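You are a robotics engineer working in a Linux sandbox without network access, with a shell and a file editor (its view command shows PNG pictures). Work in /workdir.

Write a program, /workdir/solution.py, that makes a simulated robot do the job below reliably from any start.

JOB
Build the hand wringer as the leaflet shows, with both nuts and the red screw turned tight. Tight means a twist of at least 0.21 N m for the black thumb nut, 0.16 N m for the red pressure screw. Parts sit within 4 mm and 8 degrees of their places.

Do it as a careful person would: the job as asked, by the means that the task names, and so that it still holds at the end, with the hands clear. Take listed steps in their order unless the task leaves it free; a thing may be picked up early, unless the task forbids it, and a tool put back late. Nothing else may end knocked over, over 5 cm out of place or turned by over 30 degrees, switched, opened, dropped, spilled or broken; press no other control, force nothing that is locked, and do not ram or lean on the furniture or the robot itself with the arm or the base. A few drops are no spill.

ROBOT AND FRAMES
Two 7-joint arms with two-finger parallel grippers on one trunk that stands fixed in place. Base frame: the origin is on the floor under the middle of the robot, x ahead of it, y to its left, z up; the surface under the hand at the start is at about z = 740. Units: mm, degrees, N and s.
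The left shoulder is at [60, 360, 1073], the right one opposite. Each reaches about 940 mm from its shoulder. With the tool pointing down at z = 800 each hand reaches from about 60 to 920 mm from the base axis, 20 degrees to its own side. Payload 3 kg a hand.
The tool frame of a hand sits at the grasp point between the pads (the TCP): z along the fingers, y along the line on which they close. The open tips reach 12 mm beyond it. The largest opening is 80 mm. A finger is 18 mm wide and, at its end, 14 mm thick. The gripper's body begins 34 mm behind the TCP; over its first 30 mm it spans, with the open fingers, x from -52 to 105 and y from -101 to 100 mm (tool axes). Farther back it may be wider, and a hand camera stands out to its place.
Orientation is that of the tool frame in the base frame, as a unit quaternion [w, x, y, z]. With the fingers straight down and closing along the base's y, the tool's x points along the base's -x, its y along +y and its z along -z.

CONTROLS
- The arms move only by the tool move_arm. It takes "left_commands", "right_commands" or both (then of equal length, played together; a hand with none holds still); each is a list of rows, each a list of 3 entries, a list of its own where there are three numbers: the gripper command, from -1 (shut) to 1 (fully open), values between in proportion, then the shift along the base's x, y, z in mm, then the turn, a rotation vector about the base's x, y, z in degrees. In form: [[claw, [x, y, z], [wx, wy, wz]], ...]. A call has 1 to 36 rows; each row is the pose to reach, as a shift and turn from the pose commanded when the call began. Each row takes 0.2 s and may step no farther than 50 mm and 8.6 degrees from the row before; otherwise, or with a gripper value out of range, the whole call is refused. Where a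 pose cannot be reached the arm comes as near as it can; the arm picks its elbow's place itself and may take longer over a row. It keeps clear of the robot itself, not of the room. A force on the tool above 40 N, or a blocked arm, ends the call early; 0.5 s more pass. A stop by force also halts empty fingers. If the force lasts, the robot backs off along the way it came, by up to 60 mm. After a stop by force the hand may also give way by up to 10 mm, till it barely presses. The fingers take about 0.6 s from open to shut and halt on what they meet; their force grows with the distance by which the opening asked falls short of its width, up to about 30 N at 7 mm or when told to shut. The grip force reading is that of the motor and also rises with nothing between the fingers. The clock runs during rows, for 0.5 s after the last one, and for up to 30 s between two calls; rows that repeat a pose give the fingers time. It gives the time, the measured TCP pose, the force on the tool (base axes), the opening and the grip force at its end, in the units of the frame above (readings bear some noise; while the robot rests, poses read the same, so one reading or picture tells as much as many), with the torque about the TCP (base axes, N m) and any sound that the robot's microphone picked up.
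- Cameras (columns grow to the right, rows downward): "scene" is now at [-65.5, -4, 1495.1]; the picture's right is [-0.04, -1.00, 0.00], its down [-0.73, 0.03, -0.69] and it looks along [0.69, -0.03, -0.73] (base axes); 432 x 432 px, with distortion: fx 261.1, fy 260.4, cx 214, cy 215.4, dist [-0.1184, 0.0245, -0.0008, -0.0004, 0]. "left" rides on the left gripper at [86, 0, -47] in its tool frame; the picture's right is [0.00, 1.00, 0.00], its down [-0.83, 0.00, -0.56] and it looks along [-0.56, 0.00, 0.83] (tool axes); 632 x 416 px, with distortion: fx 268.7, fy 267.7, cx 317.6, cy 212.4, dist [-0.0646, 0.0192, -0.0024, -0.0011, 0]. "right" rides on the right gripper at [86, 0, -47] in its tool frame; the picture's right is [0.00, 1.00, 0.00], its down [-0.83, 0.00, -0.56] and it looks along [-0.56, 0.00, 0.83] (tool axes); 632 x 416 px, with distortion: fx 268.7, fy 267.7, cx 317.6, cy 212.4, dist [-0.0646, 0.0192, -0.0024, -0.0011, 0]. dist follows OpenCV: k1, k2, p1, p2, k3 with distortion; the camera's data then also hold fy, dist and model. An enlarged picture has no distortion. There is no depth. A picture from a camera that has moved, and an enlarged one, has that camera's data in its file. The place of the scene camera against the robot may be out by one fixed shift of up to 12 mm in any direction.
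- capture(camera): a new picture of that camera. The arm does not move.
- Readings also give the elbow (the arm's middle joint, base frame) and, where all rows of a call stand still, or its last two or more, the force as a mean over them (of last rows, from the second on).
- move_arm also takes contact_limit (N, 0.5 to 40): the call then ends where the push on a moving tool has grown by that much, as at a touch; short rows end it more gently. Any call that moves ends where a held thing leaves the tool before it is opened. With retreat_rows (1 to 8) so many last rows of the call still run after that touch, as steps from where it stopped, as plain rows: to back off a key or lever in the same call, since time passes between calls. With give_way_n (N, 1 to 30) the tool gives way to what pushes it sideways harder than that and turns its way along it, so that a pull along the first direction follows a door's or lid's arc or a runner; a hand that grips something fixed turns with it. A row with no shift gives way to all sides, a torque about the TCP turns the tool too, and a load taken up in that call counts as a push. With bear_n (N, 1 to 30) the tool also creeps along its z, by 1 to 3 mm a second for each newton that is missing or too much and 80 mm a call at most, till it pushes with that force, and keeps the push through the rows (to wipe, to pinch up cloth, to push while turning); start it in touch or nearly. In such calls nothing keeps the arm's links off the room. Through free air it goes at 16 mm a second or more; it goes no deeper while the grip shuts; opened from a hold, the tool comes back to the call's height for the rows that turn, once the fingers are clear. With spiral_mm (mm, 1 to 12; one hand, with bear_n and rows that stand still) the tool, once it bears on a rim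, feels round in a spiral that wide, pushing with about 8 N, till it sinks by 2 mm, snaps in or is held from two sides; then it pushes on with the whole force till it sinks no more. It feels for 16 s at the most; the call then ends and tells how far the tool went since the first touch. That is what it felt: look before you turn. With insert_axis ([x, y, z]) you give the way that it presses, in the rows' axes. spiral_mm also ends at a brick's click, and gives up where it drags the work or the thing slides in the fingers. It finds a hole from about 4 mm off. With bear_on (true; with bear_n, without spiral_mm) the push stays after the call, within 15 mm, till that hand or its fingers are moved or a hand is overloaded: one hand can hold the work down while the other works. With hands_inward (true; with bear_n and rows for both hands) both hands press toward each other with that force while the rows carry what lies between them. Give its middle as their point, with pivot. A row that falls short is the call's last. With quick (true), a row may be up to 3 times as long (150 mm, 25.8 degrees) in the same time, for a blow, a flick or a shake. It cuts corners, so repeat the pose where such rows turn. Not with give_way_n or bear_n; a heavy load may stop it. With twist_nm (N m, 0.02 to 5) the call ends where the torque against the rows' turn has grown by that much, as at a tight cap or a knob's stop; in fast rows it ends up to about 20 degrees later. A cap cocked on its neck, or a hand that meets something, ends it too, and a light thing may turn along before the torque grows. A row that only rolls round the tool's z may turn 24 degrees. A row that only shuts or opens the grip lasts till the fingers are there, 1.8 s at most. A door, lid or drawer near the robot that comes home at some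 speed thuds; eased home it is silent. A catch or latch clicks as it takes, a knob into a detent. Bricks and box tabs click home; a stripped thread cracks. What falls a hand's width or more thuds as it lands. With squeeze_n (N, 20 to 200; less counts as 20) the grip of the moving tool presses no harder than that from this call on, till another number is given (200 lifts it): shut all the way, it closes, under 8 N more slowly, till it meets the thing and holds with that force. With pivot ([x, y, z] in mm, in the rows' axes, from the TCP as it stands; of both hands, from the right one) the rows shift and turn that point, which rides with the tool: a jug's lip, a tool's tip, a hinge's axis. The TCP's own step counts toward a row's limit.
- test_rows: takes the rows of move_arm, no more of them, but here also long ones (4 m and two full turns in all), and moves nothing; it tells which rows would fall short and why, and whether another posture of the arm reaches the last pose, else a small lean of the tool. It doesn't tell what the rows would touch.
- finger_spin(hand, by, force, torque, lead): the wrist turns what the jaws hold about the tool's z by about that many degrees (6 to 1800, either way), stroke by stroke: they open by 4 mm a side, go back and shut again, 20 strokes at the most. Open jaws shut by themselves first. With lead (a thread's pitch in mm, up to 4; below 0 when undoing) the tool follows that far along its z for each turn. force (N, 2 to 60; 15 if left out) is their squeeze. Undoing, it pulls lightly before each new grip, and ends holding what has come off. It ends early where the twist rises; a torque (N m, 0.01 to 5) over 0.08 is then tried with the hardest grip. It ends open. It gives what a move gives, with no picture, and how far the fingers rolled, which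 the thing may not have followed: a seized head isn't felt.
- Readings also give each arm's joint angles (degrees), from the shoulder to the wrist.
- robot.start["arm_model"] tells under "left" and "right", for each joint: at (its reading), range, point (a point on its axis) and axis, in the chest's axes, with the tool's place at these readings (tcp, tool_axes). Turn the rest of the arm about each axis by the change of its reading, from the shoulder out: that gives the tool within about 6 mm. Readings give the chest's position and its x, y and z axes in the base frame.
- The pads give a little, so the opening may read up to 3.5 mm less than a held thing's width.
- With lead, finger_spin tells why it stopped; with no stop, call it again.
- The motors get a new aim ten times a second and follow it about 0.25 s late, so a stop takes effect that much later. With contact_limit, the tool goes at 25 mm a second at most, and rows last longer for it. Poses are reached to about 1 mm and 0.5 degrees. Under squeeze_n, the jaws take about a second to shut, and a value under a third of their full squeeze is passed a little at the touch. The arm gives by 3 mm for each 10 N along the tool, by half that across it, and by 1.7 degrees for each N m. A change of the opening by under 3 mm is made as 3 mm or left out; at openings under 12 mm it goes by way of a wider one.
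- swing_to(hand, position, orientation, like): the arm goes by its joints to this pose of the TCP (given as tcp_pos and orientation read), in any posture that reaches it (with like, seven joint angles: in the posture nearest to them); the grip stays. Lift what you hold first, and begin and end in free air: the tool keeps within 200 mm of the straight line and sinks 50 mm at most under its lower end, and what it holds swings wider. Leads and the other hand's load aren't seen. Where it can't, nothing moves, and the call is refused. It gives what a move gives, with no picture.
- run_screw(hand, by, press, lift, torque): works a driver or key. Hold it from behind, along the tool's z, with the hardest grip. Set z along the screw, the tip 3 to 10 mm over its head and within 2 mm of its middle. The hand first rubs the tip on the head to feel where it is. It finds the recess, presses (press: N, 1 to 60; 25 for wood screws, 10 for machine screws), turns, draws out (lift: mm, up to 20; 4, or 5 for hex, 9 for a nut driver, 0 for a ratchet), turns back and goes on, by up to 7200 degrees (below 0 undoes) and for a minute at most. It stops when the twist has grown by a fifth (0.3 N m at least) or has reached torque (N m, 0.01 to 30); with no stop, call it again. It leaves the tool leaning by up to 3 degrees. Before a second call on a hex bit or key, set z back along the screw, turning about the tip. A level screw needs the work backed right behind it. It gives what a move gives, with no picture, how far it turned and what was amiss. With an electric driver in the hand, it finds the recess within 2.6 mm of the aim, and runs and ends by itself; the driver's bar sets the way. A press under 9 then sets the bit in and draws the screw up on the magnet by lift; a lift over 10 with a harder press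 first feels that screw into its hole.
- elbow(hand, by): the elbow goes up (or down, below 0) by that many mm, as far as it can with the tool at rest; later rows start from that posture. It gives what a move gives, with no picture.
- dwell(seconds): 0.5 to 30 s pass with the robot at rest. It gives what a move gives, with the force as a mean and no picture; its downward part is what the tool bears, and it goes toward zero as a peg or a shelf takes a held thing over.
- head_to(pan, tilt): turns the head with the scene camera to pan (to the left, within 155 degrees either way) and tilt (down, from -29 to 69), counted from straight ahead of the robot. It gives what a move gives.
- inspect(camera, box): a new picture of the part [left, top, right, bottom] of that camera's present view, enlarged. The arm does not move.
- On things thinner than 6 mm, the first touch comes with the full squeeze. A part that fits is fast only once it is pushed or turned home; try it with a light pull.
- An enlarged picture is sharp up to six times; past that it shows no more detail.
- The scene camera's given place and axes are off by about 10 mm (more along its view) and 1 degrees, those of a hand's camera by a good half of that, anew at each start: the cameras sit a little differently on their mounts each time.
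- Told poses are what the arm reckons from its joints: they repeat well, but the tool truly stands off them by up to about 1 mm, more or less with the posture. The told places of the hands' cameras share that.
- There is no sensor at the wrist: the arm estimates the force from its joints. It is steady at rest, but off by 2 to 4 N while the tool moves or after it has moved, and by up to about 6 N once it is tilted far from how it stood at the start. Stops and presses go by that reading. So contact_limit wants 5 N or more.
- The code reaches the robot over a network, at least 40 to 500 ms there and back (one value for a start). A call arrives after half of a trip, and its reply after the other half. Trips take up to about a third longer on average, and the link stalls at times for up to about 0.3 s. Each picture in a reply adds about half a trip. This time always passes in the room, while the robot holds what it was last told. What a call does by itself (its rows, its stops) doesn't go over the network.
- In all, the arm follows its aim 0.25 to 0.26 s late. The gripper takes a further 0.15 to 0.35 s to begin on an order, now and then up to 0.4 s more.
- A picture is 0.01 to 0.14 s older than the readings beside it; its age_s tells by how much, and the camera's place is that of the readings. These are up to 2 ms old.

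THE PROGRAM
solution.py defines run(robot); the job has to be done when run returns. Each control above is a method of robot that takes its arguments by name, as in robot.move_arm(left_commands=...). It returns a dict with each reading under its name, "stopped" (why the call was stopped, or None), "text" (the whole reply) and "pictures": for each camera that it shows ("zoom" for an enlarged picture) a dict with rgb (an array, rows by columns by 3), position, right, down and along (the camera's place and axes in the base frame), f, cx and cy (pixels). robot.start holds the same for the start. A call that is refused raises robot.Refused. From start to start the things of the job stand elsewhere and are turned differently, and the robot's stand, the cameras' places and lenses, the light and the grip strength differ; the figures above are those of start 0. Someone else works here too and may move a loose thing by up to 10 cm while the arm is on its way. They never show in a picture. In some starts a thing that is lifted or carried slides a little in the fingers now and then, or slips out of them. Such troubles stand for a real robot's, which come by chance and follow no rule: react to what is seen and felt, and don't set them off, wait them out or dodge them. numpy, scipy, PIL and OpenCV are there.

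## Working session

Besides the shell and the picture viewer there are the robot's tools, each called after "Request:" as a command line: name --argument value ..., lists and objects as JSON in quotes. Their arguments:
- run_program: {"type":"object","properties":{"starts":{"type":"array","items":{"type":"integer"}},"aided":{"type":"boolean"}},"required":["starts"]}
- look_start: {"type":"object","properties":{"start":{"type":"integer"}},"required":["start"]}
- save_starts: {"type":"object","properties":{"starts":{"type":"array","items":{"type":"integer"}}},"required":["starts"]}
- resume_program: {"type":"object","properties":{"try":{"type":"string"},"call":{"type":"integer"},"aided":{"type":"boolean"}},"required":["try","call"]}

Start 0 reads:
time_s: 0.0
left_tcp_pos: [630.9, 238.1, 1109.7]
left_orientation: [0.0, -0.001, 1.0, 0.0]
left_contact_force: [0.0, 0.0, 0.0]
left_moment: [0.0, 0.0, 0.0]
left_opening: 80.0
left_grip_force: 0.0
left_joint angles: [8.1, 4.8, 4.1, 106.8, -0.4, 68.4, 12.4]
left_elbow: [166.0, 339.0, 1381.0]
right_tcp_pos: [586.2, -329.6, 1091.6]
right_orientation: [0.0, -0.001, 1.0, 0.0]
right_contact_force: [0.0, 0.0, 0.0]
right_moment: [0.0, 0.0, 0.0]
right_opening: 80.0
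right_grip_force: 0.1
right_joint angles: [1.3, -4.4, 1.9, 120.7, 0.2, 63.7, 3.1]
right_elbow: [117.9, -355.8, 1393.9]
chest position: [-0.1, 0.1, 1073.0]
chest axes: [[1.0, 0.0004, 0.0], [-0.0004, 1.0, 0.0], [0.0, 0.0, 1.0]]
head pan, tilt: [-2.4, 46.6]
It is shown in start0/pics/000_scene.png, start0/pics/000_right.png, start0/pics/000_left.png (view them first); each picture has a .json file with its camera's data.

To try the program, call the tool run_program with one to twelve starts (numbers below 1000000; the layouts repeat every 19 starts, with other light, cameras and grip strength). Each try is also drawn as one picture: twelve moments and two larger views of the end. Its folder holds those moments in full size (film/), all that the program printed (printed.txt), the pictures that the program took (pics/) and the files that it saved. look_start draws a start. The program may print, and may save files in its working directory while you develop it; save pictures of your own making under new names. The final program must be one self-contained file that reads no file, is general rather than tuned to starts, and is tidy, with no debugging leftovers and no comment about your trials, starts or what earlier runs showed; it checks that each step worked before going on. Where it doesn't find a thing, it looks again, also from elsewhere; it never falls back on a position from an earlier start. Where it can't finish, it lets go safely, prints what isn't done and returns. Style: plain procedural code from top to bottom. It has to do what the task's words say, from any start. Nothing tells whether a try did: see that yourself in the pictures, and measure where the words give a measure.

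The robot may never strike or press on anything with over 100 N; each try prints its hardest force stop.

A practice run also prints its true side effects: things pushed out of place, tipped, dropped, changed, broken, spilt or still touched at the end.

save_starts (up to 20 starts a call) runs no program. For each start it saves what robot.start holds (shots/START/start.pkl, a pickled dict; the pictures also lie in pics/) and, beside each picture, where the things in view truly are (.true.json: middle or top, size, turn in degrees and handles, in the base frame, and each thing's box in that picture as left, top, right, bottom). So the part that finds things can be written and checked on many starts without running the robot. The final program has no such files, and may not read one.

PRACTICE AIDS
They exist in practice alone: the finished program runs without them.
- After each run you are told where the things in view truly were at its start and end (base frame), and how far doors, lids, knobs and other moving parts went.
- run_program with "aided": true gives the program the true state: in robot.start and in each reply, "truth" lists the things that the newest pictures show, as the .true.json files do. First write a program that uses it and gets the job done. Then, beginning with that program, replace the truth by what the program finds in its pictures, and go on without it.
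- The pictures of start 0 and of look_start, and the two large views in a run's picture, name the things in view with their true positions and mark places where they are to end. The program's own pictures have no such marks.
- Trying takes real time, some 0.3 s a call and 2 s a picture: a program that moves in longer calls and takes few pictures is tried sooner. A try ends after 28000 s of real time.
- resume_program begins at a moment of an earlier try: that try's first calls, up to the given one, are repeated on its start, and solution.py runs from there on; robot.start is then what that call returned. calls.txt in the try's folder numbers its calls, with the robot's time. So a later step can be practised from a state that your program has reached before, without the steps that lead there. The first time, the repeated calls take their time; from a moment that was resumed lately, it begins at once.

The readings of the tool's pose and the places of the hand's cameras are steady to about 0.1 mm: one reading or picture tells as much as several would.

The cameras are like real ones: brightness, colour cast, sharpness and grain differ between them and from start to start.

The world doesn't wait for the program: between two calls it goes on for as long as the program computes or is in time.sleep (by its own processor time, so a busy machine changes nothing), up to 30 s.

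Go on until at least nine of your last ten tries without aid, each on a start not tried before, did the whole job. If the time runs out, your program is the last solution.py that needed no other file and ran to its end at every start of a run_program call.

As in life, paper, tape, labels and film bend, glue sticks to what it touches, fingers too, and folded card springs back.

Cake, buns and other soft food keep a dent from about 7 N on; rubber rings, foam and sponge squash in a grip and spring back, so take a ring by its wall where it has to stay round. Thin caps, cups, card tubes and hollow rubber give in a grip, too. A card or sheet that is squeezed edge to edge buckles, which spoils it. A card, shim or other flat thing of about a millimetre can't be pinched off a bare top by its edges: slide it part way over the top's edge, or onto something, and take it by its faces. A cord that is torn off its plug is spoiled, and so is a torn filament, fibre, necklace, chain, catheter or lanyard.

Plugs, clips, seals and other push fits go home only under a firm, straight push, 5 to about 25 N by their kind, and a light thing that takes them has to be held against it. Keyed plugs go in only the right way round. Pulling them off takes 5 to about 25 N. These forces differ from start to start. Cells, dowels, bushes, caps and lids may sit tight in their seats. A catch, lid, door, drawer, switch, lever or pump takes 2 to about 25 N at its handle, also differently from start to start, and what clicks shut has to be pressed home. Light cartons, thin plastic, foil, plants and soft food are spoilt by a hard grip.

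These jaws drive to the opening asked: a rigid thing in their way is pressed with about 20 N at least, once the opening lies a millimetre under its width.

```bash
cd /workdir; ls -laR . | head -50; cat start0/pics/*.json
```

```text
.:
total 16
drwxr-xr-x  4 agent agent 4096 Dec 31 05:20 .
drwxr-xr-x 22 root  root  4096 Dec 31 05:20 ..
drwxr-xr-x  2 agent agent 4096 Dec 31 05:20 pics
drwxr-xr-x  3 agent agent 4096 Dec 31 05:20 start0

./pics:
total 8
drwxr-xr-x 2 agent agent 4096 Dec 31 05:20 .
drwxr-xr-x 4 agent agent 4096 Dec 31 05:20 ..

./start0:
total 12
drwxr-xr-x 3 agent agent 4096 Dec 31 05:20 .
drwxr-xr-x 4 agent agent 4096 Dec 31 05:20 ..
drwxr-xr-x 2 agent agent 4096 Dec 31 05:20 pics

./start0/pics:
total 1000
drwxr-xr-x 2 agent agent   4096 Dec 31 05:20 .
drwxr-xr-x 3 agent agent   4096 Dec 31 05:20 ..
-rw-r--r-- 1 agent agent    274 Jan  1  1970 000_left.json
-rw-r--r-- 1 agent agent 381624 Jan  1  1970 000_left.png
-rw-r--r-- 1 agent agent    274 Jan  1  1970 000_right.json
-rw-r--r-- 1 agent agent 318592 Jan  1  1970 000_right.png
-rw-r--r-- 1 agent agent    276 Jan  1  1970 000_scene.json
-rw-r--r-- 1 agent agent 296675 Jan  1  1970 000_scene.png
{"position": [545.1, 238.2, 1157.0], "right": [-0.0022, 1.0, -0.0006], "down": [0.8272, 0.0021, 0.5619], "along": [0.5619, 0.0007, -0.8272], "f": 268.7, "cx": 317.6, "cy": 212.4, "fy": 267.7, "dist": [-0.0646, 0.0192, -0.0024, -0.0011, 0], "model": "radial", "age_s": 0.133}{"position": [500.1, -329.7, 1138.1], "right": [-0.0006, 1.0, -0.0006], "down": [0.8271, 0.0008, 0.562], "along": [0.562, -0.0002, -0.8271], "f": 268.7, "cx": 317.6, "cy": 212.4, "fy": 267.7, "dist": [-0.0646, 0.0192, -0.0024, -0.0011, 0], "model": "radial", "age_s": 0.128}{"position": [-65.5, -4.0, 1495.1], "right": [-0.0407, -0.9992, 0.0],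 "down": [-0.7262, 0.0296, -0.6868], "along": [0.6862, -0.0279, -0.7268], "f": 261.1, "cx": 214.0, "cy": 215.4, "fy": 260.4, "dist": [-0.1184, 0.0245, -0.0008, -0.0004, 0], "model": "radial", "age_s": 0.128}
```

View /workdir/start0/pics/000_scene.png

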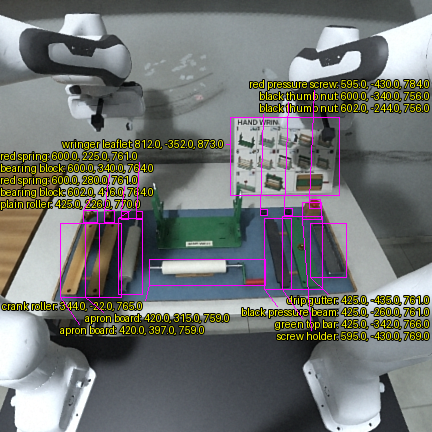

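View /workdir/start0/pics/000_right.png

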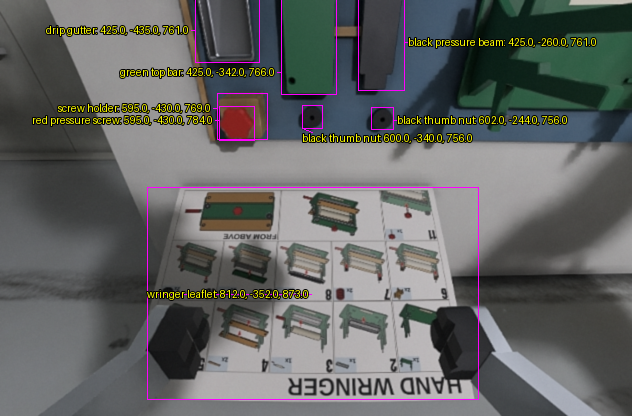

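View /workdir/start0/pics/000_left.png

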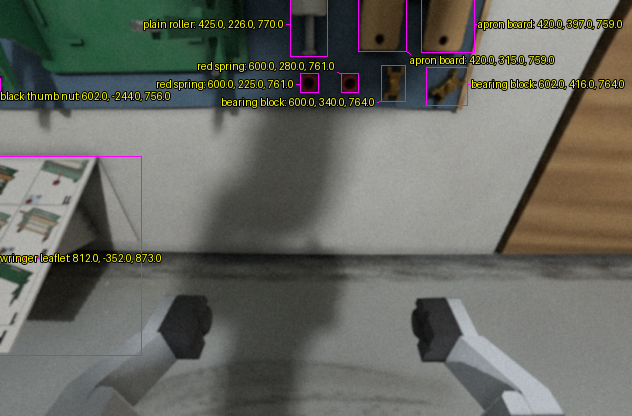

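Request:
save_starts --starts '[0,1,2,3,4,5,6,7,8,9,10,11,12,13,14,15,16,17,18]'

```text
shots/0: start.pkl, pics/000_scene.true.json, pics/000_right.true.json, pics/000_left.true.json
shots/1: start.pkl, pics/000_scene.true.json, pics/000_right.true.json, pics/000_left.true.json
shots/2: start.pkl, pics/000_scene.true.json, pics/000_right.true.json, pics/000_left.true.json
shots/3: start.pkl, pics/000_scene.true.json, pics/000_right.true.json, pics/000_left.true.json
shots/4: start.pkl, pics/000_scene.true.json, pics/000_right.true.json, pics/000_left.true.json
shots/5: start.pkl, pics/000_scene.true.json, pics/000_right.true.json, pics/000_left.true.json
shots/6: start.pkl, pics/000_scene.true.json, pics/000_right.true.json, pics/000_left.true.json
shots/7: start.pkl, pics/000_scene.true.json, pics/000_right.true.json, pics/000_left.true.json
shots/8: start.pkl, pics/000_scene.true.json, pics/000_right.true.json, pics/000_left.true.json
shots/9: start.pkl, pics/000_scene.true.json, pics/000_right.true.json, pics/000_left.true.json
shots/10: start.pkl, pics/000_scene.true.json, pics/000_right.true.json, pics/000_left.true.json
shots/11: start.pkl, pics/000_scene.true.json, pics/000_right.true.json, pics/000_left.true.json
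shots/12: start.pkl, pics/000_scene.true.json, pics/000_right.true.json, pics/000_left.true.json
shots/13: start.pkl, pics/000_scene.true.json, pics/000_right.true.json, pics/000_left.true.json
shots/14: start.pkl, pics/000_scene.true.json, pics/000_right.true.json, pics/000_left.true.json
shots/15: start.pkl, pics/000_scene.true.json, pics/000_right.true.json, pics/000_left.true.json
shots/16: start.pkl, pics/000_scene.true.json, pics/000_right.true.json, pics/000_left.true.json
shots/17: start.pkl, pics/000_scene.true.json, pics/000_right.true.json, pics/000_left.true.json
shots/18: start.pkl, pics/000_scene.true.json, pics/000_right.true.json, pics/000_left.true.json
```

```bash
cd /workdir; ls -R shots | head -30; cat shots/0/pics/*scene.true.json; nproc; free -g; python3 -c "import cv2, scipy, numpy; print(cv2.__version__, scipy.__version__, numpy.__version__)"; pip list 2>/dev/null
```

```text
shots:
0
1
10
11
12
13
14
15
16
17
18
2
3
4
5
6
7
8
9

shots/0:
pics
start.pkl

shots/0/pics:
000_left.json
000_left.png
000_left.true.json
000_right.json
{"time_s": 0.0, "things": [{"name": "drip gutter", "centre": [425.0, -435.0, 761.0], "size": [210.0, 56.0, 24.0], "yaw": 0.0, "tilt": 0, "foot_top_z": [749.0, 773.0], "box": [310, 223, 346, 277]}, {"name": "crank roller", "centre": [344.0, -22.0, 765.0], "size": [356.0, 42.0, 85.0], "yaw": -90.0, "tilt": 78, "foot_top_z": [736.0, 795.0], "box": [149, 259, 265, 285]}, {"name": "plain roller", "centre": [425.0, 226.0, 770.0], "size": [282.0, 42.0, 42.0], "yaw": 0.0, "tilt": 2, "foot_top_z": [748.0, 792.0], "box": [118, 218, 142, 294]}, {"name": "bearing block", "centre": [602.0, 416.0, 764.0], "size": [22.0, 42.0, 30.0], "yaw": 47.0, "tilt": 0, "foot_top_z": [749.0, 779.0], "box": [83, 210, 97, 222]}, {"name": "red spring",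 "centre": [600.0, 280.0, 761.0], "size": [22.0, 21.0, 24.0], "yaw": -90.0, "tilt": 0, "foot_top_z": [749.0, 773.0], "box": [121, 211, 128, 219]}, {"name": "apron board", "centre": [420.0, 315.0, 759.0], "size": [280.0, 50.0, 9.0], "yaw": 0.0, "tilt": 0, "foot_top_z": [755.0, 764.0], "box": [85, 223, 121, 297]}, {"name": "bearing block", "centre": [600.0, 340.0, 764.0], "size": [22.0, 42.0, 30.0], "yaw": -90.0, "tilt": 0, "foot_top_z": [749.0, 779.0], "box": [104, 210, 114, 222]}, {"name": "red spring", "centre": [600.0, 225.0, 761.0], "size": [22.0, 21.0, 24.0], "yaw": -90.0, "tilt": 0, "foot_top_z": [749.0, 773.0], "box": [136, 211, 142, 219]}, {"name": "apron board", "centre": [420.0, 397.0, 759.0], "size": [280.0, 50.0, 9.0], "yaw": 0.0, "tilt": 0, "foot_top_z": [755.0, 764.0], "box": [60, 223, 99, 297]}, {"name": "black pressure beam", "centre": [425.0, -260.0, 761.0], "size": [276.0, 42.0, 13.0], "yaw": 0.0, "tilt": 0, "foot_top_z": [755.0, 768.0], "box": [264, 218, 291, 289]}, {"name": "green top bar", "centre": [425.0, -342.0, 766.0], "size": [286.0, 59.0, 22.0], "yaw": 0.0, "tilt": 0, "foot_top_z": [755.0, 777.0], "box": [282, 216, 322, 289]}, {"name": "black thumb nut", "centre": [602.0, -244.0, 756.0], "size": [28.0, 28.0, 15.0], "yaw": 22.0, "tilt": 0, "foot_top_z": [749.0, 764.0], "box": [260, 209, 267, 215]}, {"name": "black thumb nut", "centre": [600.0, -340.0, 756.0], "size": [28.0, 28.0, 15.0], "yaw": -90.0, "tilt": 0, "foot_top_z": [749.0, 764.0], "box": [284, 208, 292, 215]}, {"name": "red pressure screw", "centre": [595.0, -430.0, 784.0], "size": [40.0, 40.0, 63.0], "yaw": -90.0, "tilt": 0, "foot_top_z": [753.0, 816.0], "box": [309, 199, 320, 208]}, {"name": "screw holder", "centre": [595.0, -430.0, 769.0], "size": [50.0, 50.0, 40.0], "yaw": -90.0, "tilt":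 0, "foot_top_z": [749.0, 789.0], "box": [302, 202, 321, 219]}, {"name": "wringer leaflet", "centre": [812.0, -352.0, 873.0], "size": [420.0, 193.0, 265.0], "yaw": -90.0, "tilt": 0, "foot_top_z": [740.0, 1005.0], "box": [230, 117, 339, 195]}]}2
               total        used        free      shared  buff/cache   available
Mem:               3           0           3           0           0           3
Swap:              0           0           0
4.12.0 1.16.1 2.3.5
```

```bash
cd /workdir; python3 -c "
import json,pickle
for s in range(19):
    d={}
    t=json.load(open(f'shots/{s}/pics/000_scene.true.json'))
    st=pickle.load(open(f'shots/{s}/start.pkl','rb'))
    print('==',s, st['left_tcp_pos'], st['right_tcp_pos'], [ (k,st[k]) for k in st if 'chest' in k or 'head' in k])
    if s<5:
      for x in sorted(t['things'],key=lambda x:x['name']): print('  ',x['name'],x['centre'],x['yaw'],x['tilt'],x['foot_top_z'], {k:v for k,v in x.items() if k not in ('name','centre','yaw','tilt','foot_top_z','size','box')})
print(st.keys()); print(st['text']); print(st['arm_model'])
"
python3 -c "
from PIL import Image
W=Image.new('RGB',(432*4,300*5))
for s in range(19):
    im=Image.open(f'/workdir/shots/{s}/pics/000_scene.png').crop((0,60,432,360))
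    W.paste(im,((s%4)*432,(s//4)*300))
W.save('/workdir/pics/all.png')
"
```

```text
== 0 [630.9, 238.1, 1109.7] [586.2, -329.6, 1091.6] [('chest position', [-0.1, 0.1, 1073.0]), ('chest axes', [[1.0, 0.0004, 0.0], [-0.0004, 1.0, 0.0], [0.0, 0.0, 1.0]]), ('head pan, tilt', [-2.4, 46.6])]
   apron board [420.0, 315.0, 759.0] 0.0 0 [755.0, 764.0] {}
   apron board [420.0, 397.0, 759.0] 0.0 0 [755.0, 764.0] {}
   bearing block [602.0, 416.0, 764.0] 47.0 0 [749.0, 779.0] {}
   bearing block [600.0, 340.0, 764.0] -90.0 0 [749.0, 779.0] {}
   black pressure beam [425.0, -260.0, 761.0] 0.0 0 [755.0, 768.0] {}
   black thumb nut [602.0, -244.0, 756.0] 22.0 0 [749.0, 764.0] {}
   black thumb nut [600.0, -340.0, 756.0] -90.0 0 [749.0, 764.0] {}
   crank roller [344.0, -22.0, 765.0] -90.0 78 [736.0, 795.0] {}
   drip gutter [425.0, -435.0, 761.0] 0.0 0 [749.0, 773.0] {}
   green top bar [425.0, -342.0, 766.0] 0.0 0 [755.0, 777.0] {}
   plain roller [425.0, 226.0, 770.0] 0.0 2 [748.0, 792.0] {}
   red pressure screw [595.0, -430.0, 784.0] -90.0 0 [753.0, 816.0] {}
   red spring [600.0, 280.0, 761.0] -90.0 0 [749.0, 773.0] {}
   red spring [600.0, 225.0, 761.0] -90.0 0 [749.0, 773.0] {}
   screw holder [595.0, -430.0, 769.0] -90.0 0 [749.0, 789.0] {}
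   wringer leaflet [812.0, -352.0, 873.0] -90.0 0 [740.0, 1005.0] {}
== 1 [593.7, 183.8, 1067.9] [568.5, -293.3, 1112.6] [('chest position', [-0.1, 0.1, 1073.0]), ('chest axes', [[1.0, 0.0, 0.0], [0.0, 1.0, 0.0], [0.0, 0.0, 1.0]]), ('head pan, tilt', [-0.7, 51.5])]
   apron board [420.0, 315.0, 759.0] 0.0 0 [755.0, 764.0] {}
   apron board [420.0, 397.0, 759.0] 0.0 0 [755.0, 764.0] {}
   bearing block [650.0, 445.0, 758.0] 3.0 24 [740.0, 776.0] {}
   bearing block [600.0, 340.0, 764.0] -90.0 0 [749.0, 779.0] {}
   black pressure beam [425.0, -260.0, 761.0] 0.0 0 [755.0, 768.0] {}
   black thumb nut [600.0, -280.0, 756.0] -90.0 0 [749.0, 764.0] {}
   black thumb nut [611.0, -211.0, 756.0] -98.0 0 [749.0, 764.0] {}
   crank roller [344.0, -22.0, 765.0] -90.0 78 [736.0, 795.0] {}
   drip gutter [425.0, -435.0, 761.0] 0.0 0 [749.0, 773.0] {}
   green top bar [425.0, -342.0, 766.0] 0.0 0 [755.0, 777.0] {}
   plain roller [425.0, 226.0, 770.0] 0.0 2 [748.0, 792.0] {}
   red pressure screw [595.0, -430.0, 784.0] -90.0 0 [753.0, 816.0] {}
   red spring [600.0, 280.0, 761.0] -90.0 0 [749.0, 773.0] {}
   red spring [600.0, 225.0, 761.0] -90.0 0 [749.0, 773.0] {}
   wringer frame [515.0, 0.0, 860.0] -90.0 0 [749.0, 972.0] {}
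   wringer leaflet [781.0, -371.0, 873.0] -85.0 0 [740.0, 1005.0] {}
== 2 [407.1, 54.4, 1085.8] [544.9, -360.9, 1063.7] [('chest position', [0.2, -0.2, 1073.0]), ('chest axes', [[1.0, 0.0004, 0.0], [-0.0004, 1.0, 0.0], [0.0, 0.0, 1.0]]), ('head pan, tilt', [-5.6, 53.0])]
   apron board [420.0, 265.0, 759.0] 0.0 0 [755.0, 764.0] {}
   apron board [420.0, 347.0, 759.0] 0.0 0 [755.0, 764.0] {}
   bearing block [600.0, 350.0, 764.0] -90.0 0 [749.0, 779.0] {}
   bearing block [600.0, 290.0, 764.0] -90.0 0 [749.0, 779.0] {}
   black pressure beam [425.0, -310.0, 761.0] 0.0 0 [755.0, 768.0] {}
   black thumb nut [600.0, -330.0, 756.0] -90.0 0 [749.0, 764.0] {}
   black thumb nut [615.0, -423.0, 756.0] -128.0 0 [749.0, 764.0] {}
   crank roller [344.0, -72.0, 765.0] -90.0 78 [736.0, 795.0] {}
   drip gutter [425.0, -485.0, 761.0] 0.0 0 [749.0, 773.0] {}
   green top bar [425.0, -392.0, 766.0] 0.0 0 [755.0, 777.0] {}
   plain roller [425.0, 176.0, 770.0] 0.0 2 [748.0, 792.0] {}
   red pressure screw [595.0, -480.0, 784.0] -90.0 0 [753.0, 816.0] {}
   red spring [600.0, 230.0, 761.0] -90.0 0 [749.0, 773.0] {}
   red spring [600.0, 175.0, 761.0] -90.0 0 [749.0, 773.0] {}
   screw holder [595.0, -480.0, 769.0] -90.0 0 [749.0, 789.0] {}
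   wringer frame [515.0, -50.0, 860.0] -90.0 0 [749.0, 972.0] {}
== 3 [639.7, 192.2, 1072.4] [581.6, -375.0, 1067.2] [('chest position', [-0.2, -0.0, 1073.1]), ('chest axes', [[1.0, 0.0004, 0.0], [-0.0004, 1.0, 0.0], [0.0, 0.0, 1.0]]), ('head pan, tilt', [-2.7, 53.1])]
   apron board [520.0, 315.0, 759.0] 0.0 0 [755.0, 764.0] {}
   apron board [520.0, 397.0, 759.0] 0.0 0 [755.0, 764.0] {}
   bearing block [700.0, 400.0, 764.0] -90.0 0 [749.0, 779.0] {}
   bearing block [700.0, 340.0, 764.0] -90.0 0 [749.0, 779.0] {}
   black pressure beam [525.0, -260.0, 761.0] 0.0 0 [755.0, 768.0] {}
   black thumb nut [702.0, -206.0, 756.0] -15.0 0 [749.0, 764.0] {}
   black thumb nut [700.0, -340.0, 756.0] -90.0 0 [749.0, 764.0] {}
   crank roller [444.0, -22.0, 765.0] -90.0 78 [736.0, 795.0] {}
   drip gutter [525.0, -435.0, 761.0] 0.0 0 [749.0, 773.0] {}
   green top bar [525.0, -342.0, 766.0] 0.0 0 [755.0, 777.0] {}
   plain roller [525.0, 226.0, 770.0] 0.0 2 [748.0, 792.0] {}
   red pressure screw [695.0, -430.0, 784.0] -90.0 0 [753.0, 816.0] {}
   red spring [700.0, 280.0, 761.0] -90.0 0 [749.0, 773.0] {}
   red spring [700.0, 225.0, 761.0] -90.0 0 [749.0, 773.0] {}
   screw holder [695.0, -430.0, 769.0] -90.0 0 [749.0, 789.0] {}
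   wringer frame [615.0, 0.0, 860.0] -90.0 0 [749.0, 972.0] {}
== 4 [534.7, 132.1, 1030.5] [535.5, -421.1, 1089.1] [('chest position', [-0.2, 0.0, 1073.0]), ('chest axes', [[1.0, 0.0004, 0.0], [-0.0004, 1.0, 0.0], [0.0, 0.0, 1.0]]), ('head pan, tilt', [-10.1, 41.5])]
   apron board [470.0, 265.0, 759.0] 0.0 0 [755.0, 764.0] {}
   apron board [470.0, 347.0, 759.0] 0.0 0 [755.0, 764.0] {}
   bearing block [650.0, 350.0, 764.0] -90.0 0 [749.0, 779.0] {}
   bearing block [650.0, 290.0, 764.0] -90.0 0 [749.0, 779.0] {}
   black pressure beam [475.0, -310.0, 761.0] 0.0 0 [755.0, 768.0] {}
   black thumb nut [651.0, -285.0, 756.0] -55.0 0 [749.0, 764.0] {}
   black thumb nut [650.0, -390.0, 756.0] -90.0 0 [749.0, 764.0] {}
   crank roller [394.0, -72.0, 765.0] -90.0 78 [736.0, 795.0] {}
   drip gutter [380.0, -481.0, 761.0] 177.0 0 [749.0, 773.0] {}
   green top bar [475.0, -392.0, 766.0] 0.0 0 [755.0, 777.0] {}
   plain roller [475.0, 176.0, 770.0] 0.0 2 [748.0, 792.0] {}
   red pressure screw [658.0, -512.0, 780.0] -146.0 0 [749.0, 812.0] {}
   red spring [650.0, 230.0, 761.0] -90.0 0 [749.0, 773.0] {}
   red spring [650.0, 175.0, 761.0] -90.0 0 [749.0, 773.0] {}
   screw holder [645.0, -480.0, 769.0] -90.0 0 [749.0, 789.0] {}
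   wringer frame [565.0, -50.0, 860.0] -90.0 0 [749.0, 972.0] {}
== 5 [638.8, 228.0, 1099.5] [561.6, -289.5, 1120.7] [('chest position', [0.1, 0.2, 1073.0]), ('chest axes', [[1.0, 0.0, 0.0], [0.0, 1.0, 0.0], [0.0, 0.0, 1.0]]), ('head pan, tilt', [-2.2, 63.3])]
== 6 [633.9, 277.0, 1076.3] [502.3, -221.5, 1049.1] [('chest position', [0.0, 0.2, 1073.0]), ('chest axes', [[1.0, 0.0004, 0.0], [-0.0004, 1.0, 0.0], [0.0, 0.0, 1.0]]), ('head pan, tilt', [2.8, 61.6])]
== 7 [492.0, 274.1, 1035.4] [622.9, -228.3, 1115.5] [('chest position', [-0.0, -0.1, 1073.0]), ('chest axes', [[1.0, 0.0, 0.0], [0.0, 1.0, 0.0], [0.0, 0.0, 1.0]]), ('head pan, tilt', [5.0, 62.3])]
== 8 [547.5, 280.6, 1112.6] [671.5, -134.2, 1072.3] [('chest position', [-0.1, -0.0, 1073.1]), ('chest axes', [[1.0, 0.0004, 0.0], [-0.0004, 1.0, 0.0], [0.0, 0.0, 1.0]]), ('head pan, tilt', [6.4, 47.6])]
== 9 [603.4, 246.5, 1025.3] [504.4, -231.5, 1030.5] [('chest position', [-0.1, 0.0, 1073.1]), ('chest axes', [[1.0, 0.0, 0.0], [0.0, 1.0, 0.0], [0.0, 0.0, 1.0]]), ('head pan, tilt', [1.5, 43.3])]
== 10 [623.0, 172.3, 1085.4] [481.3, -319.2, 1056.0] [('chest position', [0.1, 0.1, 1073.0]), ('chest axes', [[1.0, 0.0, 0.0], [0.0, 1.0, 0.0], [0.0, 0.0, 1.0]]), ('head pan, tilt', [-4.8, 42.1])]
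== 11 [645.5, 217.7, 1116.5] [540.0, -258.7, 1077.2] [('chest position', [0.0, -0.0, 1072.9]), ('chest axes', [[1.0, 0.0004, 0.0], [-0.0004, 1.0, 0.0], [0.0, 0.0, 1.0]]), ('head pan, tilt', [1.0, 43.8])]
== 12 [540.2, 135.4, 1048.6] [478.6, -311.8, 1071.9] [('chest position', [0.0, -0.0, 1073.0]), ('chest axes', [[1.0, 0.0004, 0.0], [-0.0004, 1.0, 0.0], [0.0, 0.0, 1.0]]), ('head pan, tilt', [-9.2, 52.2])]
== 13 [543.4, 145.3, 1031.0] [574.1, -367.2, 1072.7] [('chest position', [-0.2, 0.0, 1073.1]), ('chest axes', [[1.0, 0.0004, 0.0], [-0.0004, 1.0, 0.0], [0.0, 0.0, 1.0]]), ('head pan, tilt', [-6.5, 51.5])]
== 14 [587.9, 142.6, 1102.3] [516.9, -306.3, 1041.0] [('chest position', [0.0, -0.0, 1072.9]), ('chest axes', [[1.0, 0.0004, 0.0], [-0.0004, 1.0, 0.0], [0.0, 0.0, 1.0]]), ('head pan, tilt', [0.1, 49.5])]
== 15 [546.6, 207.8, 1029.3] [555.2, -247.9, 1073.2] [('chest position', [-0.1, 0.0, 1072.8]), ('chest axes', [[1.0, 0.0004, 0.0], [-0.0004, 1.0, 0.0], [0.0, 0.0, 1.0]]), ('head pan, tilt', [0.2, 49.6])]
== 16 [644.6, 172.7, 1076.6] [468.5, -282.7, 1097.3] [('chest position', [-0.0, 0.0, 1072.9]), ('chest axes', [[1.0, 0.0004, 0.0], [-0.0004, 1.0, 0.0], [0.0, 0.0, 1.0]]), ('head pan, tilt', [-3.0, 55.2])]
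== 17 [559.0, 277.1, 1064.8] [590.9, -304.3, 1020.9] [('chest position', [0.2, -0.0, 1073.1]), ('chest axes', [[1.0, 0.0004, 0.0], [-0.0004, 1.0, 0.0], [0.0, 0.0, 1.0]]), ('head pan, tilt', [2.0, 45.7])]
== 18 [563.3, 306.5, 1098.8] [539.3, -253.9, 1097.9] [('chest position', [-0.2, 0.0, 1073.0]), ('chest axes', [[1.0, 0.0004, 0.0], [-0.0004, 1.0, 0.0], [0.0, 0.0, 1.0]]), ('head pan, tilt', [4.5, 57.9])]
dict_keys(['stopped', 'text', 'time_s', 'left_tcp_pos', 'left_orientation', 'left_contact_force', 'left_moment', 'left_opening', 'left_grip_force', 'left_joint angles', 'left_elbow', 'right_tcp_pos', 'right_orientation', 'right_contact_force', 'right_moment', 'right_opening', 'right_grip_force', 'right_joint angles', 'right_elbow', 'chest position', 'chest axes', 'head pan, tilt', 'pictures', 'arm_model'])
time_s: 0.0
left_tcp_pos: [563.3, 306.5, 1098.8]
left_orientation: [0.0, -0.001, 1.0, 0.0]
left_contact_force: [0.0, 0.0, 0.0]
left_moment: [0.0, 0.0, 0.0]
left_opening: 80.1
left_grip_force: 0.0
left_joint angles: [4.7, -8.3, 1.3, 123.9, 0.2, 64.4, 6.0]
left_elbow: [96.1, 355.0, 1398.0]
right_tcp_pos: [539.3, -253.9, 1097.9]
right_orientation: [0.001, 0.0, 1.0, 0.001]
right_contact_force: [0.0, 0.0, 0.0]
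right_moment: [0.0, 0.0, 0.0]
right_opening: 80.1
right_grip_force: 0.1
right_joint angles: [6.7, -10.9, 5.5, 126.9, 1.2, 64.0, 11.5]
right_elbow: [80.1, -350.0, 1399.1]
chest position: [-0.2, 0.0, 1073.0]
chest axes: [[1.0, 0.0004, 0.0], [-0.0004, 1.0, 0.0], [0.0, 0.0, 1.0]]
head pan, tilt: [4.5, 57.9]
{'left': {'at': [4.72, -8.25, 1.3, 123.92, 0.22, 64.36, 5.97], 'range': [[-164.0, 164.0], [-99.0, 99.0], [-164.0, 164.0], [6.0, 174.0], [-164.0, 164.0], [-33.0, 179.0], [-209.0, 119.0]], 'point': [[60.0, 360.0, 0.0], [60.0, 360.0, 0.0], [14.8, 363.7, 312.7], [96.0, 355.1, 324.6], [475.8, 315.5, 232.6], [475.8, 315.5, 232.6], [563.2, 306.4, 125.6]], 'axis': [[0.0, 0.0, -1.0], [0.0823, 0.9966, 0.0], [0.1431, -0.0118, -0.9896], [0.1047, 0.9945, 0.0033], [-0.8965, 0.093, 0.4331], [0.103, 0.9947, -0.0002], [0.0004, 0.0002, 1.0]], 'slides': [False, False, False, False, False, False, False], 'tcp': [563.2, 306.4, 25.6], 'tool_axes': [[-1.0, -0.0009, 0.0004], [-0.0009, 1.0, -0.0002], [-0.0004, -0.0002, -1.0]]}, 'right': {'at': [6.67, -10.94, 5.47, 126.87, 1.2, 63.96, 11.54], 'range': [[-164.0, 164.0], [-99.0, 99.0], [-164.0, 164.0], [6.0, 174.0], [-164.0, 164.0], [-33.0, 179.0], [-209.0, 119.0]], 'point': [[60.0, -360.0, 0.0], [60.0, -360.0, 0.0], [0.4, -367.0, 310.3], [79.6, -349.8, 325.8], [452.9, -271.9, 231.8], [452.9, -271.9, 231.8], [539.2, -254.3, 124.9]], 'axis': [[0.0, 0.0, 1.0], [-0.1161, 0.9932, 0.0], [-0.1885, -0.022, 0.9818], [-0.2085, 0.9779, -0.0181], [0.8808, 0.1797, -0.438], [-0.1996, 0.9799, 0.0007], [0.001, 0.0009, -1.0]], 'slides': [False, False, False, False, False, False, False], 'tcp': [539.3, -254.2, 24.9], 'tool_axes': [[-1.0, 0.0005, -0.001], [0.0005, 1.0, 0.0009], [0.001, 0.0009, -1.0]]}}
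```

View /workdir/pics/all.png

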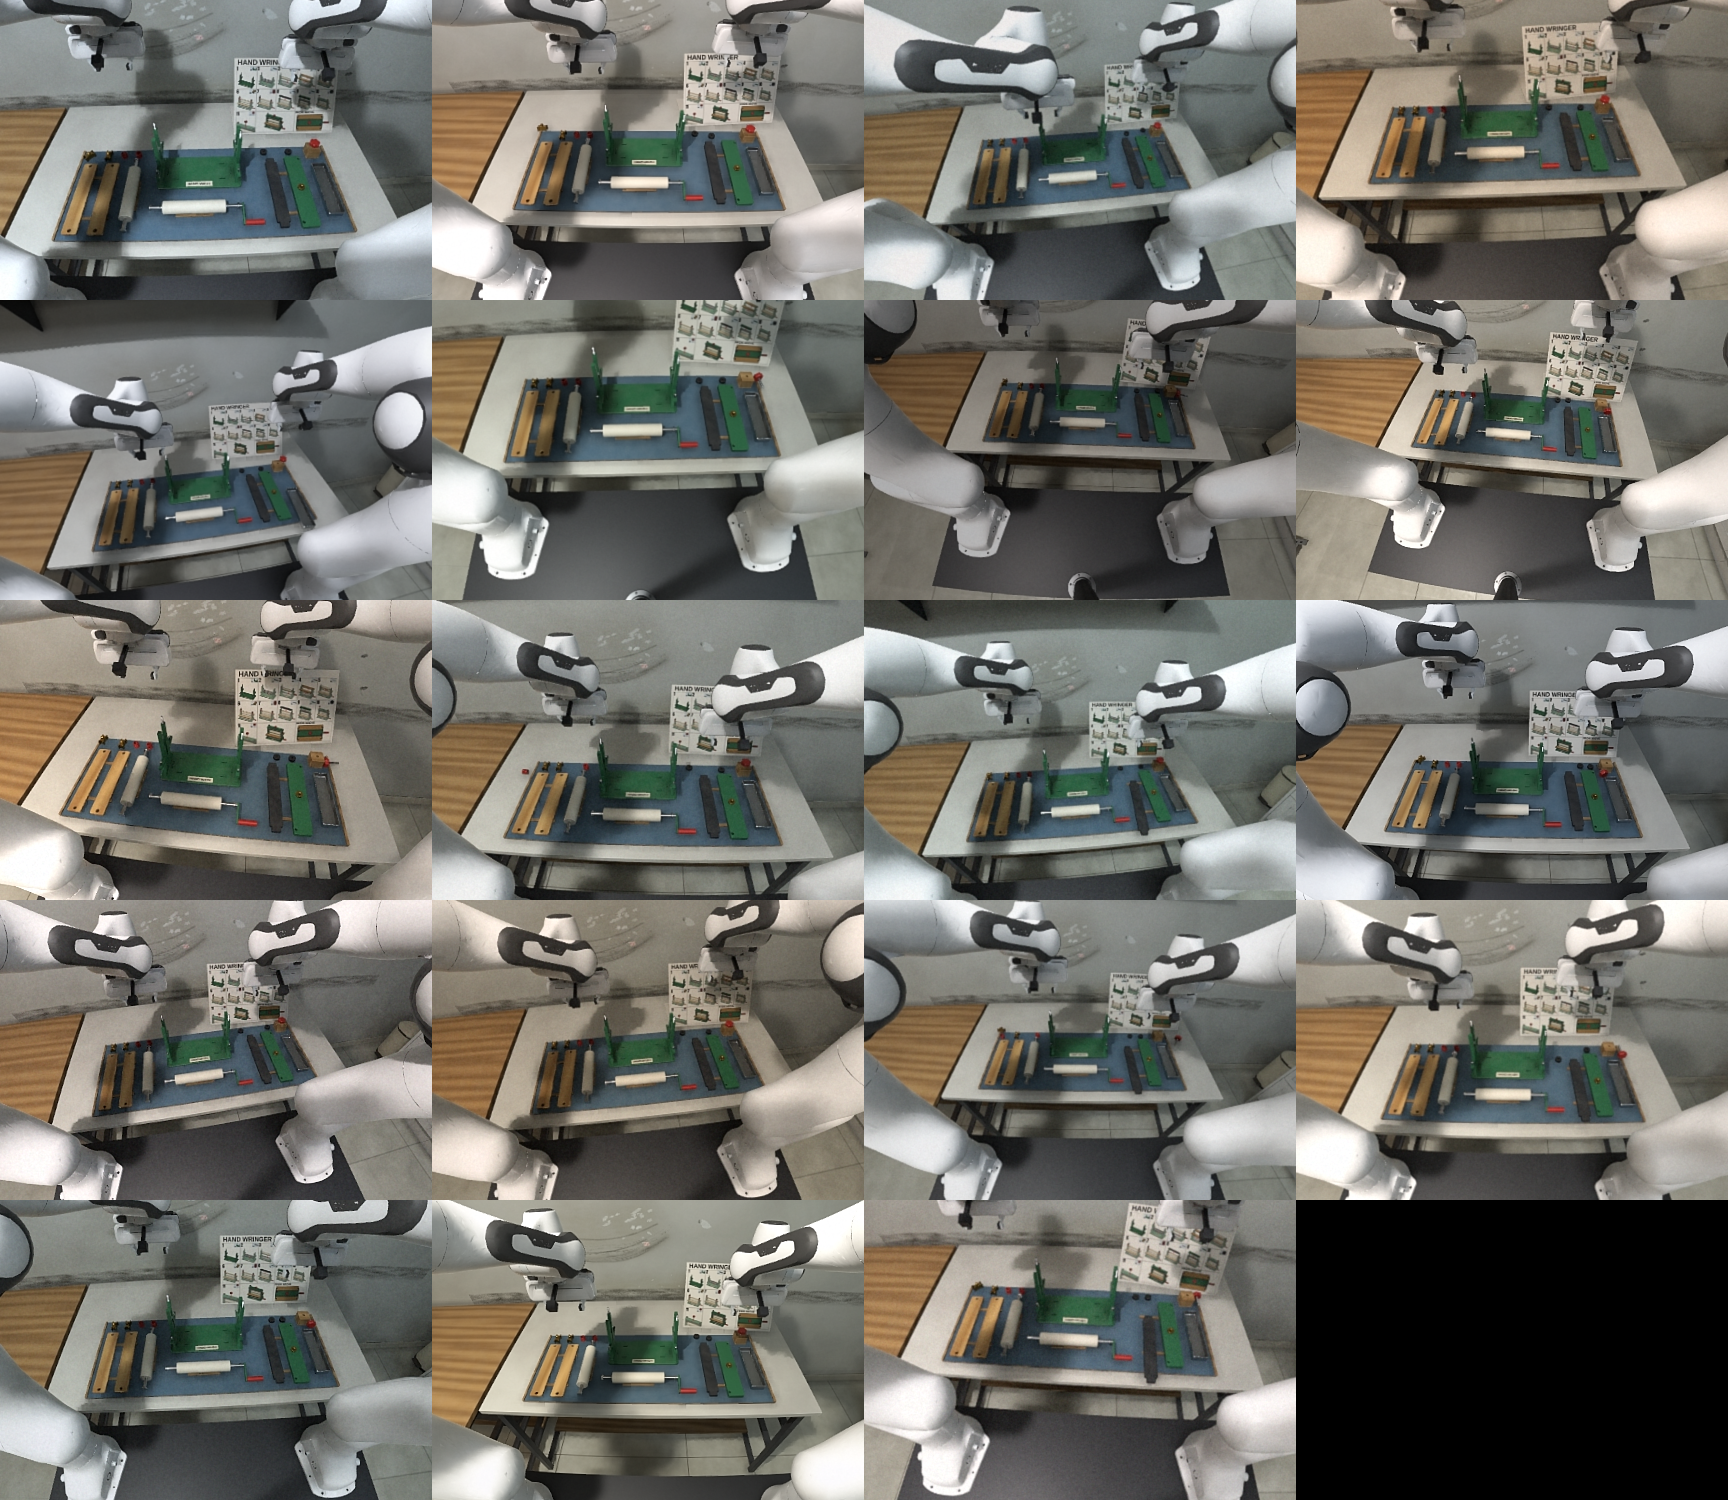

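```bash
cd /workdir; python3 -c "
import json,pickle,numpy as np
nom={'apron board':[(-95,315),(-95,397)],'bearing block':[(85,340),(85,400)],'black pressure beam':[(-90,-260)],'black thumb nut':[(85,-280),(85,-340)],'crank roller':[(-171,-22)],'drip gutter':[(-90,-435)],'green top bar':[(-90,-342)],'plain roller':[(-90,226)],'red pressure screw':[(80,-430)],'red spring':[(85,280),(85,225)],'screw holder':[(80,-430)],'wringer frame':[(0,0)],'wringer leaflet':[]}
for s in range(19):
    T={}
    for c in ('scene','left','right'):
        for x in json.load(open(f'shots/{s}/pics/000_{c}.true.json'))['things']:
            T[(x['name'],tuple(x['centre']))]=x
    T=list(T.values())
    cr=[x for x in T if x['name']=='crank roller'][0]
    o=np.array(cr['centre'][:2])+[171,22]
    print('==',s,o,len(T),cr['yaw'])
    for x in sorted(T,key=lambda x:x['name']):
        r=np.array(x['centre'][:2])-o
        if not any(np.linalg.norm(r-n)<2 for n in nom.get(x['name'],[])): print('    ',x['name'],r,x['centre'][2],x['size'],x['yaw'],x['tilt'],x['foot_top_z'])
        if x['name']=='wringer frame' and s==1: print(x)
"
cat > solution.py <<'E'
import numpy as np
from scipy.spatial.transform import Rotation as R
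def run(robot):
    r=robot.move_arm(right_commands=[[1,[-25*i,-10*i,5*i],[0,0,0]] for i in range(1,9)],left_commands=[[1,[-25*i,30*i,0],[0,0,0]] for i in range(1,9)])
    print(r['text']); print(r.keys(), r['pictures'].keys())
    r=robot.move_arm(right_commands=[[1,[-10*i,-35*i,0],[0,0,0]] for i in range(1,9)])
    r=robot.capture(camera='scene'); print(r['text'])
    for b in ([228,110,342,200],[230,115,290,160],[280,115,340,160],[230,150,290,198],[280,150,340,198],[140,170,260,260],[140,230,280,300]):
        r=robot.inspect(camera='scene',box=b); print(r['text'],{k:(v if k!='rgb' else v.shape) for k,v in r['pictures']['zoom'].items()})
E
```

```text
== 0 [515.   0.] 16 -90.0
     bearing block [ 87. 416.] 764.0 [22.0, 42.0, 30.0] 47.0 0 [749.0, 779.0]
     black thumb nut [  87. -244.] 756.0 [28.0, 28.0, 15.0] 22.0 0 [749.0, 764.0]
     wringer leaflet [ 297. -352.] 873.0 [420.0, 193.0, 265.0] -90.0 0 [740.0, 1005.0]
== 1 [515.   0.] 16 -90.0
     bearing block [135. 445.] 758.0 [22.0, 42.0, 30.0] 3.0 24 [740.0, 776.0]
     black thumb nut [  96. -211.] 756.0 [28.0, 28.0, 15.0] -98.0 0 [749.0, 764.0]
{'name': 'wringer frame', 'centre': [515.0, 0.0, 860.0], 'size': [290.0, 160.0, 223.0], 'yaw': -90.0, 'tilt': 0, 'foot_top_z': [749.0, 972.0], 'box': [413, -4, 644, 149]}
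     wringer leaflet [ 266. -371.] 873.0 [420.0, 193.0, 265.0] -85.0 0 [740.0, 1005.0]
== 2 [515. -50.] 16 -90.0
     black thumb nut [ 100. -373.] 756.0 [28.0, 28.0, 15.0] -128.0 0 [749.0, 764.0]
== 3 [615.   0.] 16 -90.0
     black thumb nut [  87. -206.] 756.0 [28.0, 28.0, 15.0] -15.0 0 [749.0, 764.0]
== 4 [565. -50.] 16 -90.0
     black thumb nut [  86. -235.] 756.0 [28.0, 28.0, 15.0] -55.0 0 [749.0, 764.0]
     drip gutter [-185. -431.] 761.0 [210.0, 56.0, 24.0] 177.0 0 [749.0, 773.0]
     red pressure screw [  93. -462.] 780.0 [40.0, 40.0, 63.0] -146.0 0 [749.0, 812.0]
== 5 [515.   0.] 16 -90.0
     black thumb nut [  83. -246.] 756.0 [28.0, 28.0, 15.0] 92.0 0 [749.0, 764.0]
     red pressure screw [  67. -486.] 775.0 [40.0, 40.0, 63.0] -175.0 90 [755.0, 795.0]
     wringer leaflet [ 293. -367.] 873.0 [420.0, 193.0, 265.0] -94.0 0 [740.0, 1005.0]
== 6 [615.   0.] 16 -90.0
     bearing block [112. 428.] 764.0 [22.0, 42.0, 30.0] 92.0 0 [749.0, 779.0]
     black thumb nut [  80. -259.] 756.0 [28.0, 28.0, 15.0] 88.0 0 [749.0, 764.0]
     black thumb nut [  90. -370.] 756.0 [28.0, 28.0, 15.0] -14.0 0 [749.0, 764.0]
     blue work board [-65. -20.] 747.0 [940.0, 370.0, 15.0] -90.0 0 [740.0, 755.0]
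     red pressure screw [  59. -492.] 769.0 [40.0, 40.0, 63.0] -106.0 90 [749.0, 789.0]
== 7 [565.  50.] 16 -90.0
     black thumb nut [ 102. -266.] 756.0 [28.0, 28.0, 15.0] 8.0 0 [749.0, 764.0]
     black thumb nut [  95. -212.] 756.0 [28.0, 28.0, 15.0] 169.0 0 [749.0, 764.0]
     red pressure screw [  63. -459.] 769.0 [40.0, 40.0, 63.0] 87.0 90 [742.0, 796.0]
     wringer leaflet [ 237. -348.] 873.0 [420.0, 193.0, 265.0] -89.0 0 [740.0, 1005.0]
== 8 [515. 100.] 16 -90.0
     bearing block [ 99. 430.] 764.0 [22.0, 42.0, 30.0] 88.0 0 [749.0, 779.0]
     red pressure screw [  72. -488.] 769.0 [40.0, 40.0, 63.0] -65.0 90 [749.0, 789.0]
     wringer leaflet [ 268. -307.] 873.0 [420.0, 193.0, 265.0] -80.0 0 [740.0, 1005.0]
== 9 [565.  50.] 16 -90.0
     black thumb nut [  94. -206.] 756.0 [28.0, 28.0, 15.0] 89.0 0 [749.0, 764.0]
     red spring [ 58. 486.] 750.0 [22.0, 21.0, 24.0] -4.0 90 [740.0, 761.0]
== 10 [565. -50.] 16 -90.0
     bearing block [ 88. 425.] 764.0 [22.0, 42.0, 30.0] -77.0 0 [749.0, 779.0]
     black pressure beam [-143. -257.] 761.0 [276.0, 42.0, 13.0] 174.0 0 [755.0, 768.0]
     black thumb nut [  92. -342.] 756.0 [28.0, 28.0, 15.0] -34.0 0 [749.0, 764.0]
     black thumb nut [  90. -233.] 756.0 [28.0, 28.0, 15.0] 93.0 0 [749.0, 764.0]
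== 11 [565.  50.] 16 -90.0
     bearing block [114. 417.] 764.0 [22.0, 42.0, 30.0] -112.0 0 [749.0, 779.0]
     black thumb nut [  88. -319.] 756.0 [28.0, 28.0, 15.0] -91.0 0 [749.0, 764.0]
     black thumb nut [  84. -365.] 756.0 [28.0, 28.0, 15.0] 174.0 0 [749.0, 764.0]
     red pressure screw [  56. -401.] 769.0 [40.0, 40.0, 63.0] 22.0 90 [749.0, 789.0]
     wringer leaflet [ 259. -300.] 873.0 [420.0, 193.0, 265.0] -91.0 0 [740.0, 1005.0]
== 12 [515. -50.] 16 -90.0
     black thumb nut [  88. -225.] 756.0 [28.0, 28.0, 15.0] -9.0 0 [749.0, 764.0]
     black thumb nut [  92. -368.] 756.0 [28.0, 28.0, 15.0] 175.0 0 [749.0, 764.0]
== 13 [515. -50.] 16 -90.0
     black thumb nut [  92. -211.] 756.0 [28.0, 28.0, 15.0] -63.0 0 [749.0, 764.0]
     wringer leaflet [ 246. -372.] 873.0 [420.0, 193.0, 265.0] -91.0 0 [740.0, 1005.0]
== 14 [615.   0.] 16 -90.0
     bearing block [136. 443.] 758.0 [22.0, 42.0, 30.0] 169.0 27 [740.0, 777.0]
     black pressure beam [-135. -254.] 761.0 [276.0, 42.0, 13.0] -178.0 0 [755.0, 768.0]
     red pressure screw [  55. -539.] 753.0 [40.0, 40.0, 63.0] -8.0 71 [722.0, 785.0]
     red spring [ 75. 419.] 761.0 [22.0, 21.0, 24.0] 163.0 0 [749.0, 773.0]
== 15 [515.   0.] 16 -90.0
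     black pressure beam [-112. -270.] 761.0 [276.0, 42.0, 13.0] 180.0 0 [755.0, 768.0]
     black thumb nut [  28. -208.] 756.0 [28.0, 28.0, 15.0] 131.0 0 [749.0, 764.0]
     red pressure screw [  66. -482.] 775.0 [40.0, 40.0, 63.0] 4.0 90 [755.0, 795.0]
     wringer leaflet [ 283. -260.] 873.0 [420.0, 193.0, 265.0] -89.0 0 [740.0, 1005.0]
== 16 [515.   0.] 16 -90.0
     black thumb nut [  84. -291.] 756.0 [28.0, 28.0, 15.0] -105.0 0 [749.0, 764.0]
     red pressure screw [  67. -461.] 769.0 [40.0, 40.0, 63.0] 83.0 90 [741.0, 797.0]
== 17 [665.  50.] 16 -90.0
     black thumb nut [  99. -237.] 756.0 [28.0, 28.0, 15.0] -96.0 0 [749.0, 764.0]
     black thumb nut [  86. -292.] 756.0 [28.0, 28.0, 15.0] -55.0 0 [749.0, 764.0]
== 18 [565.  50.] 16 -90.0
     bearing block [106. 418.] 764.0 [22.0, 42.0, 30.0] 43.0 0 [749.0, 779.0]
     black pressure beam [-156. -264.] 761.0 [276.0, 42.0, 13.0] 177.0 0 [755.0, 768.0]
     black thumb nut [  83. -231.] 756.0 [28.0, 28.0, 15.0] -28.0 0 [749.0, 764.0]
     red pressure screw [  74. -474.] 773.0 [40.0, 40.0, 63.0] 90.0 90 [748.0, 798.0]
     wringer leaflet [ 257. -381.] 873.0 [420.0, 193.0, 265.0] -98.0 0 [740.0, 1005.0]
```

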